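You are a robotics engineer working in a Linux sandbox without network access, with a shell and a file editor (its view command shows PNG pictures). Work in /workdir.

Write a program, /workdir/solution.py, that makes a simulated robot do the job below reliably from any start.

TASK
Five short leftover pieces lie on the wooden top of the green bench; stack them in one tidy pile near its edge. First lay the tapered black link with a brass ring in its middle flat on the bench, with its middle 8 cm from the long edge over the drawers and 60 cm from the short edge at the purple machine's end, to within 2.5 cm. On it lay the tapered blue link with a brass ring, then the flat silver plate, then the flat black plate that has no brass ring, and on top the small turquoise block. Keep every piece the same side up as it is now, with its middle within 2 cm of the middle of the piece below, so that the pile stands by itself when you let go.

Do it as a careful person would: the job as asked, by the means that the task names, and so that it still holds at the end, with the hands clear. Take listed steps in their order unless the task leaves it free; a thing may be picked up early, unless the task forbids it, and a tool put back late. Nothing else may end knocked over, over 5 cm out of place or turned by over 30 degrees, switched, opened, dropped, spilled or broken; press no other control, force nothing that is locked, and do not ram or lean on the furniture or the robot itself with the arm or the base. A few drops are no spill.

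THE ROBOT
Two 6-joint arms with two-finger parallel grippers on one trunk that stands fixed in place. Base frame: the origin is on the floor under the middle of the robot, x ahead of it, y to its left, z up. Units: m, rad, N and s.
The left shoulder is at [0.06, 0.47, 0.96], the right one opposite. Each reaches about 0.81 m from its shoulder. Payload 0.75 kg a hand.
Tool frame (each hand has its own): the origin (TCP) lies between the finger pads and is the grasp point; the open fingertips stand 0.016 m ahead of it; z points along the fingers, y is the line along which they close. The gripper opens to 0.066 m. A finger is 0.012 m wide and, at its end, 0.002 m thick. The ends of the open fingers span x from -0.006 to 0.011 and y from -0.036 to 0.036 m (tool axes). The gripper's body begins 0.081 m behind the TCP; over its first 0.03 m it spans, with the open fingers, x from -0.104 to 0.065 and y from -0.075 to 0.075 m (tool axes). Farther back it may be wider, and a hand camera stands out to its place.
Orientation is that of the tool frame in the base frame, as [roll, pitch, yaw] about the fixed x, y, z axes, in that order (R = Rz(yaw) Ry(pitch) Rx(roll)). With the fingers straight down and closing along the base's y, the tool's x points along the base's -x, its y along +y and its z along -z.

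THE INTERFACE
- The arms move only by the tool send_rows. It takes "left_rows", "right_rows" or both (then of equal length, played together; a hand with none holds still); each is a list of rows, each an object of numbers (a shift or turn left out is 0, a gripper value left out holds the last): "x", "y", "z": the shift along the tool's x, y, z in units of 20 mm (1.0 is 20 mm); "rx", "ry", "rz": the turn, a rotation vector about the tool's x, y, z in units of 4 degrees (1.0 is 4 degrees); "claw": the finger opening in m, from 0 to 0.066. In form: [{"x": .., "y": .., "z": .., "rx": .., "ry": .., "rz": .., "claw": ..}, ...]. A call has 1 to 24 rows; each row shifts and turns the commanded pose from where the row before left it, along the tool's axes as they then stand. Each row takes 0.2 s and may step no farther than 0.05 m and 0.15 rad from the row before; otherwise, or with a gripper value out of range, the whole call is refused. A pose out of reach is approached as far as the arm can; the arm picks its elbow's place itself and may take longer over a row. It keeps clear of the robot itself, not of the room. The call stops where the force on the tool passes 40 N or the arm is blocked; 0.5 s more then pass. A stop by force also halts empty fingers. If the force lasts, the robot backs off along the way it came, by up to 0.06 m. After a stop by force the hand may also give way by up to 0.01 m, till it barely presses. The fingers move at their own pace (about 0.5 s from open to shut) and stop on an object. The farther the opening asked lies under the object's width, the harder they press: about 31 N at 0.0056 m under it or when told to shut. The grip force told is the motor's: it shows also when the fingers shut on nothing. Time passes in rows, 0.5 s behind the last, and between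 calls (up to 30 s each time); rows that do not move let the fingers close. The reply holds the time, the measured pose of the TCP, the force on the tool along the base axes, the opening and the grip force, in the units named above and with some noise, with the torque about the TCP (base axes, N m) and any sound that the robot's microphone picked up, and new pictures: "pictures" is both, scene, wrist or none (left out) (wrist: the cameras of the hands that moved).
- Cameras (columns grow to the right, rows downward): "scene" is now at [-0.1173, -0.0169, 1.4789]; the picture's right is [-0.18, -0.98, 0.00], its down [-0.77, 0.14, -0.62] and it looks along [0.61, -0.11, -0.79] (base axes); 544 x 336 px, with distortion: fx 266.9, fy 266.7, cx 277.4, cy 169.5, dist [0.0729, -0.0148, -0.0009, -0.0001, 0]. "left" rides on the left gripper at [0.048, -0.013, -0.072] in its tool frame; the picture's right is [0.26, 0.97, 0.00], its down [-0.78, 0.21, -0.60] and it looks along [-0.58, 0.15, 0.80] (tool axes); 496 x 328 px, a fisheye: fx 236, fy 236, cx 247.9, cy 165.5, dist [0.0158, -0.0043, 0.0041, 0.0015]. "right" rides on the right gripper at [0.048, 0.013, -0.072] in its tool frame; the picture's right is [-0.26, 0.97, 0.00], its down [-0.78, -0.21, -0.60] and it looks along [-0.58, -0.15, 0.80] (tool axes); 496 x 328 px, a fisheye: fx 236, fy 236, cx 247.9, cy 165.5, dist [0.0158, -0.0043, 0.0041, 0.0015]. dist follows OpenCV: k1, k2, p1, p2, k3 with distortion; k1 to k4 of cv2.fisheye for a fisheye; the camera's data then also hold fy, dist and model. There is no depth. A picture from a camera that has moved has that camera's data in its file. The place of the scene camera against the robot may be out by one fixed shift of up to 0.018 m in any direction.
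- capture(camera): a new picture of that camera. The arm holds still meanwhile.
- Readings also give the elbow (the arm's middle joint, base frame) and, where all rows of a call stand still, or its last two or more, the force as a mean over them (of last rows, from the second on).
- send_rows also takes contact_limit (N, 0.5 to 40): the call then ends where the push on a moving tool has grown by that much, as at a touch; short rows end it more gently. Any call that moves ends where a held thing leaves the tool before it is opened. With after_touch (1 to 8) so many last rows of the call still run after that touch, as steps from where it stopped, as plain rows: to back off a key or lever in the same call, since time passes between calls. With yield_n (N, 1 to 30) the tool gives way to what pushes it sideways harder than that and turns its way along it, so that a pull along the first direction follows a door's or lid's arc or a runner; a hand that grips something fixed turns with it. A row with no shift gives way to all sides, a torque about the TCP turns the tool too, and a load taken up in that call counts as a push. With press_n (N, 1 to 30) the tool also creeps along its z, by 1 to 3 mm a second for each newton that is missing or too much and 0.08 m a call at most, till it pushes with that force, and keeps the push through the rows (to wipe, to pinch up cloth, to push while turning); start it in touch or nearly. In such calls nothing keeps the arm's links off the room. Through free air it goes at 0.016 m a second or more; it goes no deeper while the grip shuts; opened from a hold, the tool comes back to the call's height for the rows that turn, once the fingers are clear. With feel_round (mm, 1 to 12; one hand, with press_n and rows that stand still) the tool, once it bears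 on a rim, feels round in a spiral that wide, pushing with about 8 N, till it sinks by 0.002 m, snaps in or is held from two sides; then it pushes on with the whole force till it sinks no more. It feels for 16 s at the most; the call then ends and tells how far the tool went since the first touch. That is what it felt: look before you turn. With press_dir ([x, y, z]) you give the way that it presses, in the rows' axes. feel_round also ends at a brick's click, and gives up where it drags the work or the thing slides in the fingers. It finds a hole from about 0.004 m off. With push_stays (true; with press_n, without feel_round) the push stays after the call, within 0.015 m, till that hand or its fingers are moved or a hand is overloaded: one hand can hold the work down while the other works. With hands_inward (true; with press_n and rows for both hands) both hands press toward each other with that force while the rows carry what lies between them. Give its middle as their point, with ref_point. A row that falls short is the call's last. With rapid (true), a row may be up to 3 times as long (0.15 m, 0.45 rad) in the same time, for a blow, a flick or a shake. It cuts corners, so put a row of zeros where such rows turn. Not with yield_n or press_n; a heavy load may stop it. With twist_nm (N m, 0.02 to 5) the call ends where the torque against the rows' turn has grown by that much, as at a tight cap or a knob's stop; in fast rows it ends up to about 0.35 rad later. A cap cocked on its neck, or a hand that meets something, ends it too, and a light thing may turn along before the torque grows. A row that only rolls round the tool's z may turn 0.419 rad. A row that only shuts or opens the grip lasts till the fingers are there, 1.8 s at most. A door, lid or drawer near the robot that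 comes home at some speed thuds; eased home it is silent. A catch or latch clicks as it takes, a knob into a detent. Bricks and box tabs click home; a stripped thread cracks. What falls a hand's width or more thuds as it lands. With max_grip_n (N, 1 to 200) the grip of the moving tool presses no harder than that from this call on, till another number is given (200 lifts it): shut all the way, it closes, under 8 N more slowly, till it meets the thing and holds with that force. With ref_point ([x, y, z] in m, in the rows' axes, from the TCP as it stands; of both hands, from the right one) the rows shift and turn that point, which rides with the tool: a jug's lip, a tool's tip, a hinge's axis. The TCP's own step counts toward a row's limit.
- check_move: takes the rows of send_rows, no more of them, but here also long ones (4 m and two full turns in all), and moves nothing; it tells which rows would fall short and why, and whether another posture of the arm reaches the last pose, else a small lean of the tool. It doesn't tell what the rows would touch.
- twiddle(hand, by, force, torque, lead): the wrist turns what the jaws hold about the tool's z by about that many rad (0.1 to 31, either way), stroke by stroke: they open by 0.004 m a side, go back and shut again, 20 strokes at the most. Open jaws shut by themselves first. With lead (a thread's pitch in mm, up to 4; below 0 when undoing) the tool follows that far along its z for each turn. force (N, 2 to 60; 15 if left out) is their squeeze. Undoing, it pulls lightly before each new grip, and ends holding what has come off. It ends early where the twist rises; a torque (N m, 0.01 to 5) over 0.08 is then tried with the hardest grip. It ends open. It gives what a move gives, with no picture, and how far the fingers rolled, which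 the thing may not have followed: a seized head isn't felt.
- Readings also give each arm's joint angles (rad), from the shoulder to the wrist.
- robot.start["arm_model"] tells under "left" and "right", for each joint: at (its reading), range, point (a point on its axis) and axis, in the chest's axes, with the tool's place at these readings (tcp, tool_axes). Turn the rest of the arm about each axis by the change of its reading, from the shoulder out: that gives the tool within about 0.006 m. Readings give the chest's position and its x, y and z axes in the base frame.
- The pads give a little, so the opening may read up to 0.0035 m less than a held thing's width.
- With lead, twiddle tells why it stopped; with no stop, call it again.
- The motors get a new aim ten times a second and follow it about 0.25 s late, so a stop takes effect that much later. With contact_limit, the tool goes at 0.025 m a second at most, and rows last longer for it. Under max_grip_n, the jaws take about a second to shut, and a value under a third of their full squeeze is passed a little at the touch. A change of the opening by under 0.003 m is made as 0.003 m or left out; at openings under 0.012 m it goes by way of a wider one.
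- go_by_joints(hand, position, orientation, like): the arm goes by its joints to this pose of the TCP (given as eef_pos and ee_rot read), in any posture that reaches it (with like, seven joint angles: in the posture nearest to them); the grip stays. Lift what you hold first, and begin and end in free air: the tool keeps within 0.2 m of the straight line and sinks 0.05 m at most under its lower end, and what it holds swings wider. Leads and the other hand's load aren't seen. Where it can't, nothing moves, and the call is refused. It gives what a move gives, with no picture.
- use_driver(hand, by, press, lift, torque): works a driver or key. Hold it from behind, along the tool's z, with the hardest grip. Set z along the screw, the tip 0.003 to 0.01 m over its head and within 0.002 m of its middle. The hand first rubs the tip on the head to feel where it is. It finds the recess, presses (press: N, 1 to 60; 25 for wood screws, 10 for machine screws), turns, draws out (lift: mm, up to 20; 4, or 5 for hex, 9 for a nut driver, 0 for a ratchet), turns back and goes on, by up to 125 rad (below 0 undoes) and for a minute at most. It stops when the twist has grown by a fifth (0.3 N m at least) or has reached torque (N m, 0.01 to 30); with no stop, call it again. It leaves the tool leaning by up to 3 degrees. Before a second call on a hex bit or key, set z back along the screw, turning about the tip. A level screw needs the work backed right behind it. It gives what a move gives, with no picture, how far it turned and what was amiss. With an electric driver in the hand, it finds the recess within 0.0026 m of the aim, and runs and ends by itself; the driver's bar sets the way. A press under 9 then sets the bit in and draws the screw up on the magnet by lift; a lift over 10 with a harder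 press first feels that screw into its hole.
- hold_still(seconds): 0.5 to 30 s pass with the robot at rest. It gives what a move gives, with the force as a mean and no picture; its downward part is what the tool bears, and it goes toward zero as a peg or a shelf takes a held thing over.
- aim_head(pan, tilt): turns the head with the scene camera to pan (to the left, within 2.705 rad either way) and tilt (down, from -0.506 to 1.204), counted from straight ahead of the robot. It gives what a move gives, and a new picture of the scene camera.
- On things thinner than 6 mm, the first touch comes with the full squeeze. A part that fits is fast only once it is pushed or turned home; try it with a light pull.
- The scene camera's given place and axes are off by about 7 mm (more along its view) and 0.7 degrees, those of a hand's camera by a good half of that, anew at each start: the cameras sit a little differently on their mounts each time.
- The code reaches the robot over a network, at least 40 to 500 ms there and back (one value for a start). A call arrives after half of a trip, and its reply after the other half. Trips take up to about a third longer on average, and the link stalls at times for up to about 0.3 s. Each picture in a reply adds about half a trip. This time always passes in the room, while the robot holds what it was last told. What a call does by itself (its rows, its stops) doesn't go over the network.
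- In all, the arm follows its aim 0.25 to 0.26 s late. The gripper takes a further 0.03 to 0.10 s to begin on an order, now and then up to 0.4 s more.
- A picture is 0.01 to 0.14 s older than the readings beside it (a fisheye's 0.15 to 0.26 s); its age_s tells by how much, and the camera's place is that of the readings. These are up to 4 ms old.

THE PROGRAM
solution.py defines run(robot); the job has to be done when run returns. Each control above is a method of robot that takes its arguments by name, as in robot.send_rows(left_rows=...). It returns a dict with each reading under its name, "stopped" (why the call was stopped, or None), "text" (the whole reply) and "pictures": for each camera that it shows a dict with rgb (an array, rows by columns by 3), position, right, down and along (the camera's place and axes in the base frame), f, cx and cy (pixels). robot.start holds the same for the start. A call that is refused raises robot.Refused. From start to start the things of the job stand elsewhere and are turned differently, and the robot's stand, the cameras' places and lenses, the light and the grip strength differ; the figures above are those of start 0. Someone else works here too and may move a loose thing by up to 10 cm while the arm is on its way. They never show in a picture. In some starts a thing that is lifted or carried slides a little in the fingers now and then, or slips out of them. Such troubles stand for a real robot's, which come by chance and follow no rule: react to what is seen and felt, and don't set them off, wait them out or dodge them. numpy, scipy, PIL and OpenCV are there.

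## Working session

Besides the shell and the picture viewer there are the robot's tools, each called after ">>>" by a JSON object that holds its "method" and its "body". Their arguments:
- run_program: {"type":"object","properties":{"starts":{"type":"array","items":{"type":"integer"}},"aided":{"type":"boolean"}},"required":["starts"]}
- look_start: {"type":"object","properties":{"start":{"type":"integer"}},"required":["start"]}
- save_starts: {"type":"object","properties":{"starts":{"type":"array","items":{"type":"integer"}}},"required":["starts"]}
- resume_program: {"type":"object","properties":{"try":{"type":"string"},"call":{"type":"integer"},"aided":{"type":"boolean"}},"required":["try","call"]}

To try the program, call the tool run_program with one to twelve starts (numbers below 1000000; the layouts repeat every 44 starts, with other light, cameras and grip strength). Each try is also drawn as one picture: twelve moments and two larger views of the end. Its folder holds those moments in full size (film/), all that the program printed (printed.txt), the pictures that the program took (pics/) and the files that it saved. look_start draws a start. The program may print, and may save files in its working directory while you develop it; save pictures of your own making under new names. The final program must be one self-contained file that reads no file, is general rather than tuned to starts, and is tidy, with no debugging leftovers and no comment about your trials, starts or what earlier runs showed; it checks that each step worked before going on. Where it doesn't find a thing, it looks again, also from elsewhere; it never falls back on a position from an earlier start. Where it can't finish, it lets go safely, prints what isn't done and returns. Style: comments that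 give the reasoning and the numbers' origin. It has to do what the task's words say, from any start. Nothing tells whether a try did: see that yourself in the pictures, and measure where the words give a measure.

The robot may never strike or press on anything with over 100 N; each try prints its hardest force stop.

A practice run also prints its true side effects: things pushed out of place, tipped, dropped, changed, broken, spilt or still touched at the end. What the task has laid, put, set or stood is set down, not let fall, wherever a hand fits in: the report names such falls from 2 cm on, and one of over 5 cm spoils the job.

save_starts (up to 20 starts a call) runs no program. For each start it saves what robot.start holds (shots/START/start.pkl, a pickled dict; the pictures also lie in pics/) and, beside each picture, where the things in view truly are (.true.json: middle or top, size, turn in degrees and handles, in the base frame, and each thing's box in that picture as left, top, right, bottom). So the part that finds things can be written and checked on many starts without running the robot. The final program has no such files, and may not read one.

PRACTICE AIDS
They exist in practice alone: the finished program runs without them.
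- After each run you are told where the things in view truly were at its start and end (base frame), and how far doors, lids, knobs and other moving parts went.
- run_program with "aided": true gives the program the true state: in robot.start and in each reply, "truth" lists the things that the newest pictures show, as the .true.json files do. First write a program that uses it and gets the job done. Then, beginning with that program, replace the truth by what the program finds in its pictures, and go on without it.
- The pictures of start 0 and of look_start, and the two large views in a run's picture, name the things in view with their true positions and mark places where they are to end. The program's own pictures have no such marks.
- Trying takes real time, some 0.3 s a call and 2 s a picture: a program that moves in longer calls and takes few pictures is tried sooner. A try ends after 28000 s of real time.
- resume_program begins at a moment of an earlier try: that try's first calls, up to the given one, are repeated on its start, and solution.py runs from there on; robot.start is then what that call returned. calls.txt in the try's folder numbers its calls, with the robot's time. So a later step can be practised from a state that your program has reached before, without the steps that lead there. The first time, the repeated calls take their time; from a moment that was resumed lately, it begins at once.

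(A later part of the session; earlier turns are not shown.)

```bash
cd /workdir && sed -n 1,420p solution.py
```

```text
"""Stack five leftover pieces in one pile near the front edge of the green bench.

The head camera finds the bench and the pieces.  The arms' readings are several degrees off,
so each grip and each set-down is aimed with the hand's own camera, by fitting the known
shapes to the edges in its picture.  After every move the job looks again and works out what
is left to do, which also covers a piece that slipped or that somebody else moved.

All places are in the bench's frame: the origin is the top's corner between the long edge over
the drawers and the short edge at the purple machine; x runs into the bench, y along it, z up.
"""
import itertools
from collections import namedtuple
from contextlib import suppress
from functools import cached_property

import cv2
import numpy as np
from scipy.linalg import block_diag
from scipy.spatial import ConvexHull
from scipy.spatial.transform import Rotation

MM, DEG = 1e-3, np.pi / 180
UP = np.array([0.0, 0.0, 1.0])


# ---------------------------------------------------------------- geometry

def rot_y(angle):
    c, s = np.cos(angle), np.sin(angle)
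    return np.array([[c, 0, s], [0, 1, 0], [-s, 0, c]])


def rot_z(angle):
    c, s = np.cos(angle), np.sin(angle)
    return np.array([[c, -s, 0], [s, c, 0], [0, 0, 1]])


def wrap(angle, period=2 * np.pi):
    return (angle + period / 2) % period - period / 2


def ramp(value, zero, one):
    """Soft threshold: 0 at `zero`, 1 at `one`."""
    return np.clip((value - zero) / (one - zero), 0, 1)


class Pose:
    """Rigid transform; `a @ b` chains two of them and `a(points)` applies one."""

    def __init__(self, p=(0, 0, 0), R=None):
        self.p = np.array(p, float)
        self.R = np.eye(3) if R is None else R

    def __matmul__(self, other):
        return Pose(self(other.p), self.R @ other.R)

    def __call__(self, points):
        return np.asarray(points) @ self.R.T + self.p

    def inverse(self):
        return Pose(-self.p @ self.R, self.R.T)

    def shifted(self, by):
        return Pose(self.p + by, self.R)

    def nudged(self, by):
        """Shifted by by[:3] and turned about its own origin by by[3:], in the outer axes."""
        return Pose(self.p + by[:3], Rotation.from_rotvec(by[3:]).as_matrix() @ self.R)

    def minus(self, other):
        """The nudge that takes `other` to this pose."""
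        return np.r_[self.p - other.p, Rotation.from_matrix(self.R @ other.R.T).as_rotvec()]

    def apart(self, other):
        """Horizontal distance."""
        return np.linalg.norm((self.p - other.p)[:2])

    @property
    def yaw(self):
        return np.arctan2(self.R[1, 0], self.R[0, 0])


def flat(place, yaw):
    return Pose(place, rot_z(yaw))


class Solid:
    """Convex shape: its bounding planes, and points along its edges with the two faces there."""

    def __init__(self, corners_mm, step_mm=4.0):
        self.corners = np.array(corners_mm, float) * MM
        self.size = np.ptp(self.corners, axis=0)
        hull = ConvexHull(self.corners)
        self.planes = np.unique(hull.equations.round(6), axis=0)
        rows = []
        for i, j in ((i, j) for i, near in enumerate(hull.neighbors) for j in near if i < j):
            n1, n2 = hull.equations[[i, j], :3]
            if n1 @ n2 < 0.995:
                a, b = self.corners[np.intersect1d(hull.simplices[i], hull.simplices[j])]
                count = round(np.linalg.norm(b - a) / MM / step_mm)
                rows += [(a + (b - a) * (k + 0.5) / count, (b - a) / count, n1, n2)
                         for k in range(count)]
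        self.points, self.steps, self.face1, self.face2 = np.array(rows).transpose(1, 0, 2)

    def hides(self, eye, points):
        """Whether the solid lies between the eye and each point; its own skin doesn't count."""
        start = self.planes[:, :3] @ eye + self.planes[:, 3] + 0.3 * MM
        rate = (points - eye) @ self.planes[:, :3].T + 1e-12
        crossing = -start / rate
        enter = np.where(rate < 0, crossing, 0).max(-1)
        leave = np.where(rate > 0, crossing, 1).min(-1)
        return np.maximum(enter, 0) < np.minimum(leave, 1)

    def distance(self, points):
        """Distance of points outside the solid (a lower bound), negative inside."""
        return (points @ self.planes[:, :3].T + self.planes[:, 3]).max(-1)


def box(xs, ys, zs):
    return list(itertools.product(xs, ys, zs))


def prism(outline, zs):
    return [(x, y, z) for x, y in outline for z in zs]


def hidden(things, eye, points):
    """Which points are hidden from the eye by any of the (solid, pose) things."""
    result = np.zeros(points.shape[:-1], bool)
    for solid, pose in things:
        into = pose.inverse()
        result |= solid.hides(into(eye), into(points))
    return result


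# ---------------------------------------------------------------- shapes (mm, measured)

BENCH = Solid(box((0, 688), (0, 1600), (-40, 0)), 15)
BENCH_HEIGHT = 0.9

# What is bolted to the bench, boxed so that the hands keep off it.
FIXTURES = [(Solid(box(*span), 10), Pose()) for span in (
    ((210, 310), (70, 470), (0, 20)),        # purple machine: foot,
    ((232, 288), (150, 462), (0, 68)),       # rail,
    ((212, 305), (190, 240), (0, 75)),       # clamp,
    ((215, 305), (20, 150), (0, 125)),       # head with crank,
    ((275, 305), (205, 235), (0, 150)),      # lever
    ((435, 555), (548, 692), (0, 16)),       # rotor gauge: foot,
    ((402, 470), (662, 688), (82, 108)),     # feeler,
    ((412, 450), (658, 732), (135, 205)),    # dial,
    ((440, 490), (540, 720), (0, 260)),      # disc
    ((272, 555), (1020, 1342), (0, 18)),     # wheel stand: foot,
    ((280, 540), (1140, 1430), (0, 500)),    # posts
    ((560, 688), (70, 370), (0, 320)),       # boxes of spokes
)]
FIXTURES.append((Solid([(x, 1180 + 325 * np.cos(angle), 420 + 325 * np.sin(angle))      # wheel
                        for x in (395, 435) for angle in np.arange(16) * np.pi / 8], 10), Pose()))

# A piece's frame lies in its underside, under its middle, with x along its length.
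LINK_OUTLINE = np.array([(-45, -18), (45, -18), (50, -4), (45, 10), (0, 18), (-45, 10), (-50, -4)])
LINK, LINK_TURNED = Solid(prism(LINK_OUTLINE, (0, 16))), Solid(prism(-LINK_OUTLINE, (0, 16)))
TURNED = {LINK: LINK_TURNED, LINK_TURNED: LINK}     # only a link differs end for end
PLATE = Solid(box((-40, 40), (-20, 20), (0, 10)))
BLOCK = Solid(box((-39, 39), (-15, 15), (3, 17)) + box((-36, 36), (-12, 12), (0, 20)))

# The pile from the bottom up, and where the task wants its middle.
ORDER = [("black link", LINK, "black"), ("blue link", LINK, "blue"),
         ("silver plate", PLATE, "silver"), ("black plate", PLATE, "black"),
         ("turquoise block", BLOCK, "turquoise")]
GOAL = flat((0.08, 0.60, 0), 90 * DEG)
WORK_AREA, WORK_RADIUS = flat((0.2, 0.7, 0), 0), 0.6        # all of the bench that an arm reaches

# A finger in the tool's axes, with y counted outward from its tip's inner face.
BLADE = prism([(-5, 0), (5, 0), (-5, 2), (5, 2)], [16]) + box([15], (6, 27), [-38]) \
    + box([-31], (8, 27), [-54])
KNUCKLE = box((-31, 25), (6, 28), (-44, -58)) + box((-31, 15), (6, 28), (-36, -90))
FINGERS = {side: [Solid(np.array(part) * [1, side, 1]) for part in (BLADE, KNUCKLE)]
           for side in (1, -1)}
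TIP_AHEAD, TIP_HALF_WIDTH, WIDE_OPEN = 16 * MM, 5 * MM, 66 * MM
BODY = [Solid(box(*span), 10) for span in (
    ((-33, 33), (-75, 75), (-81, -104)),     # the fingers' rail
    ((-38, 38), (-38, 38), (-104, -240)),    # motor and wrist
    ((-108, -33), (-25, 25), (-90, -137)),   # the housing on its bracket
    ((33, 65), (-26, 26), (-68, -98)),       # the hand's camera
)]


def fingers(opening):
    """Blade and knuckle of one finger, then of the other, as (solid, pose in the tool)."""
    return [(solid, Pose((0, side * opening / 2, 0)))
            for side in FINGERS for solid in FINGERS[side]]


# ---------------------------------------------------------------- vision

class Estimate:
    """A pose that depends on uncertain numbers: their mean (state) and covariance."""

    def __init__(self, pose_at, sigma):
        self.pose_at = pose_at
        self.state = np.zeros(len(sigma))
        self.cov = np.diag(np.square(sigma))

    @property
    def pose(self):
        return self.pose_at(self.state)

    def loosen(self, sigma):
        self.cov = self.cov + np.diag(np.square(sigma))

    def slope(self, state):
        """The nudge of the pose per unit of each of the numbers."""
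        here, step = self.pose_at(state), 1e-5
        return np.stack([self.pose_at(state + d).minus(here) / step
                         for d in step * np.eye(len(state))], 1)


class Body(Estimate):
    """A solid near a given pose; sigma covers its shift and its turn."""

    def __init__(self, solid, pose, sigma=(1e-6,) * 6):
        super().__init__(pose.nudged, sigma)
        self.solid = solid


class View:
    """One picture: its lens, its colours, and the part of it that the hand doesn't cover."""

    def __init__(self, picture):
        self.rgb = cv2.GaussianBlur(picture["rgb"].astype(np.float32), (0, 0), 0.7)
        self.focal = np.array([picture["f"], picture["fy"]])
        self.centre = np.array([picture["cx"], picture["cy"]])
        self.dist, self.fisheye = picture["dist"], picture["model"] == "fisheye"
        axes = np.array([picture["right"], picture["down"], picture["along"]]).T
        self.told = Pose(picture["position"], Rotation.from_matrix(axes).as_matrix())
        self.free = np.zeros(self.rgb.shape[:2], np.uint8)
        self.free[3:-3, 3:-3] = 1

    def pixels(self, points):
        """Pixels of points in the camera's frame, and whether they show."""
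        x, y, z = np.moveaxis(points, -1, 0)
        k = self.dist
        if self.fisheye:
            radius = np.hypot(x, y) + 1e-12
            angle = np.minimum(np.arctan2(radius, z), 1.6)
            scale = angle * np.polyval([*k[3::-1], 1], angle ** 2) / radius
            u, v, in_lens = x * scale, y * scale, angle < 1.07    # black corners lie beyond
        else:
            a, b = np.clip([x, y] / np.maximum(z, 1e-6), -2, 2)
            r2 = a * a + b * b
            scale = np.polyval([k[4], k[1], k[0], 1], r2)
            u = a * scale + 2 * k[2] * a * b + k[3] * (r2 + 2 * a * a)
            v = b * scale + 2 * k[3] * a * b + k[2] * (r2 + 2 * b * b)
            in_lens = r2 < 3
        uv = np.stack([u, v], -1) * self.focal + self.centre
        column, row = np.moveaxis(np.clip(uv, 0, np.array(self.free.shape[::-1]) - 1), -1, 0)
        return uv, in_lens & (self.free[row.astype(int), column.astype(int)] > 0)

    def cover(self, things, camera):
        """Rule out the pixels that these things take up, with a rim of 3 pixels."""
        for solid, pose in things:
            outline = cv2.convexHull(self.pixels((camera.inverse() @ pose)(solid.points))[0]
                                     .round().astype(np.int32))
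            cv2.fillConvexPoly(self.free, outline, 0)
            cv2.polylines(self.free, [outline], True, 0, 6)

    @staticmethod
    def sample(image, uv):
        return cv2.remap(image, uv.astype(np.float32), None, cv2.INTER_LINEAR,
                         borderMode=cv2.BORDER_REPLICATE)

    @cached_property
    def likeness(self):
        """For each colour, how much every pixel looks like it (0 to 1).

        Red minus blue over brightness (warmth) is 0.3 to 0.6 for wood, half of the wood's for
        the floor, within 0.15 of zero for black and silver, and under -0.4 for blue and
        turquoise.  Green lies 0.3 to 0.6 of the way from red to blue in the first of these and
        over 0.7 in the second.  Black has under 0.6 of the wood's brightness, silver over 0.7.
        Green minus blue over brightness is up to 0.45 for wood and 0.8 for the yellow stool.
        """
        red, green, blue = np.moveaxis(self.rgb, -1, 0)
        bright = self.rgb.mean(-1) + 1
        warmth, yellow = (red - blue) / bright, ramp((green - blue) / bright, 0.5, 0.65)
        woody = (warmth > 0.25) & (bright > 80)
        if woody.any():
            wood_warmth, wood_bright = np.percentile(warmth[woody], 65), np.median(bright[woody])
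        else:
            wood_warmth, wood_bright = 0.45, 160.0
        bright = bright / wood_bright
        warmth = warmth * np.minimum(bright / 0.75, 1)       # colours bleed into dark pixels
        hue = (green - red) / np.maximum(blue - red, 1)
        clipped = ramp(blue, 240, 250)                       # overexposed, blue turns turquoise
        other = np.maximum(ramp(warmth / wood_warmth, 0.7, 0.4), ramp(bright, 0.68, 0.48))
        grey, cold = other * ramp(warmth, -0.4, -0.2), ramp(warmth, -0.05, -0.25)
        images = {"wood": ramp(warmth / wood_warmth, 0.55, 0.8) * (1 - yellow),
                  "any": other,
                  "black": grey * ramp(bright, 0.75, 0.55),
                  "silver": grey * ramp(bright, 0.5, 0.7),
                  "blue": cold * np.maximum(ramp(hue, 0.7, 0.6), clipped) * ramp(hue, -0.1, 0.1),
                  "turquoise": cold * ramp(hue, 0.6, 0.7)}
        return {colour: image.astype(np.float32) for colour, image in images.items()}

    def edge_offsets(self, uv, normal, reach, wood_ends=False):
        """Distance along each normal to the best colour edge within reach, and its strength.

        With wood_ends, edges don't count whose darker side is wood, such as the bench's rim.
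        """
        offsets = np.arange(-np.ceil(reach) - 1, np.ceil(reach) + 1.1, 0.5)
        line = uv[:, None] + offsets[:, None] * normal[:, None]
        tangent = normal[:, None, ::-1] * [1, -1]
        colour = sum(self.sample(self.rgb, line + k * tangent) for k in (-1.2, 0, 1.2)) / 3
        change = np.linalg.norm(colour[:, 2:] - colour[:, :-2], axis=-1)
        before, here, after = change[:, :-2], change[:, 1:-1], change[:, 2:]
        offsets = offsets[2:-2]
        # Grain and wood figure stay under 5 grey levels a pixel.
        peaks = (here >= before) & (here > after) & (here > 5)
        if wood_ends:
            darker = np.sign((colour[:, 1:-3] - colour[:, 3:-1]).sum(-1))[..., None]
            beyond = line[:, 2:-2] + 2.5 * darker * normal[:, None]
            peaks &= self.sample(self.likeness["wood"], beyond) < 0.5
        merit = peaks * np.sqrt(here) * np.exp(-(offsets / reach) ** 2)
        best = np.arange(len(uv)), merit.argmax(1)
        bend = np.minimum(before[best] - 2 * here[best] + after[best], -1e-6)
        return (offsets[best[1]] + 0.25 * (before[best] - after[best]) / bend * peaks[best],
                here[best] * peaks[best])


def contour(view, camera, solid, pose, screens=()):
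    """Edge points of a solid that show: their places, pixels and steps along the edge."""
    towards = pose.inverse()(camera.p) - solid.points
    towards /= np.linalg.norm(towards, axis=1)[:, None]
    facing1, facing2 = (towards * solid.face1).sum(1), (towards * solid.face2).sum(1)
    keep = facing1 * facing2 < 0
    if solid is not BENCH:      # whose top and rim look alike; on the pieces square edges show
        keep |= (np.minimum(facing1, facing2) > 0.15) & ((solid.face1 * solid.face2).sum(1) < 0.3)
    points = pose(solid.points[keep])
    uv, shows = view.pixels(camera.inverse()(points))
    shows &= ~hidden(screens, camera.p, points)
    return points[shows], uv[shows], solid.steps[keep][shows] @ pose.R.T


class EdgeFit:
    """Camera and bodies moved, within their uncertainty, till their edges meet the picture's.

    Gauss-Newton with a shrinking search reach (pixels; one for all bodies or one each) and robust
    weights, from the present states or those in `starts`.  A body's edges count as `worth` points
    at most.  Nothing changes until `adopt` is called.
    """

    def __init__(self, view, camera, bodies, reaches, starts=(), screens=(), worth=np.inf):
        self.parts, self.worth = [camera] + bodies, worth
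        ends = np.cumsum([len(part.state) for part in self.parts])
        self.slots = {part: slice(end - len(part.state), end)
                      for part, end in zip(self.parts, ends)}
        prior = np.concatenate([part.state for part in self.parts])
        stiffness = block_diag(*[np.linalg.inv(part.cov) for part in self.parts])
        self.state = np.concatenate([dict(starts).get(part, part.state) for part in self.parts])
        for reach in reaches:
            reach = np.broadcast_to(reach, len(bodies))
            slopes, offsets, weights, owners = self._measure(view, reach, list(screens))
            change, reach = np.zeros_like(prior), reach[owners]
            for _ in range(3):
                misses = offsets - slopes @ change
                noise = np.maximum(reach / 3, 0.7)
                trust = weights / (1 + (misses / (0.35 * reach)) ** 2) / noise ** 2
                self.information = stiffness + slopes.T @ (slopes * trust[:, None])
                change = np.linalg.solve(self.information, slopes.T @ (trust * offsets)
                                         - stiffness @ (self.state - prior))
            self.state = self.state + change
        met = (np.abs(misses) < 1.2) & (weights > 0)
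        # How far, in squared standard deviations, the fit has taken things from what was known.
        strains = (self.state - prior) * (stiffness @ (self.state - prior))
        self.camera_strain = strains[self.slots[camera]].sum()
        self.merit = (weights * np.exp(-2 * misses ** 2)).sum() - 0.5 * strains.sum()
        # The share of each body's contour that met an edge; a short contour proves little.
        self.support = {body: met[owners == i].sum() / max((owners == i).sum(), 20)
                        for i, body in enumerate(bodies)}

    def _measure(self, view, reach, screens):
        camera, *bodies = self.parts
        eye = self.pose(camera)
        into, eye_slope = eye.inverse(), camera.slope(self.state[self.slots[camera]])
        screens += [(body.solid, self.pose(body)) for body in bodies if body.solid is not BENCH]
        rows = [(np.zeros((0, len(self.state))), [], [], np.zeros(0, int))]
        for i, body in enumerate(bodies):
            pose = self.pose(body)
            points, uv, steps = contour(view, eye, body.solid, pose, screens)
            if not len(points):
                continue
            flow = np.stack([view.pixels(into(points + d))[0] - uv
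                             for d in 1e-5 * np.eye(3)], -1) / 1e-5
            along = np.einsum("nij,nj->ni", flow, steps)
            spacing = np.linalg.norm(along, axis=1) + 1e-9
            normal = along[:, ::-1] * [1, -1] / spacing[:, None]
            offsets, strength = view.edge_offsets(uv, normal, reach[i], body.solid is BENCH)
            pull = np.einsum("ni,nij->nj", normal, flow)
            slopes = np.zeros((len(points), len(self.state)))
            slopes[:, self.slots[camera]] = -np.c_[pull, np.cross(points - eye.p, pull)] @ eye_slope
            slopes[:, self.slots[body]] = np.c_[pull, np.cross(points - pose.p, pull)] \
                @ body.slope(self.state[self.slots[body]])
            # Points under 5 pixels apart share their blur, so they count for less.
            weights = np.minimum(spacing / 5, 1) * ramp(strength, 4, 15)
            weights *= min(1, self.worth / (weights.sum() + 1e-9))
            rows.append((slopes, offsets, weights, np.full(len(points), i)))
        return map(np.concatenate, zip(*rows))

    def pose(self, part):
        return part.pose_at(self.state[self.slots[part]])

    def adopt(self):
        cov = np.linalg.inv(self.information)
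        for part, slot in self.slots.items():
            part.state, part.cov = self.state[slot], cov[slot, slot]


def top_view(view, camera, image, centre, half, cell, screens):
    """The image on a square grid in the level plane through centre; which cells show."""
    ticks = np.arange(-round(half / cell), round(half / cell) + 1) * cell
    grid = centre + np.stack([*np.meshgrid(ticks, ticks), np.zeros((len(ticks),) * 2)], -1)
```

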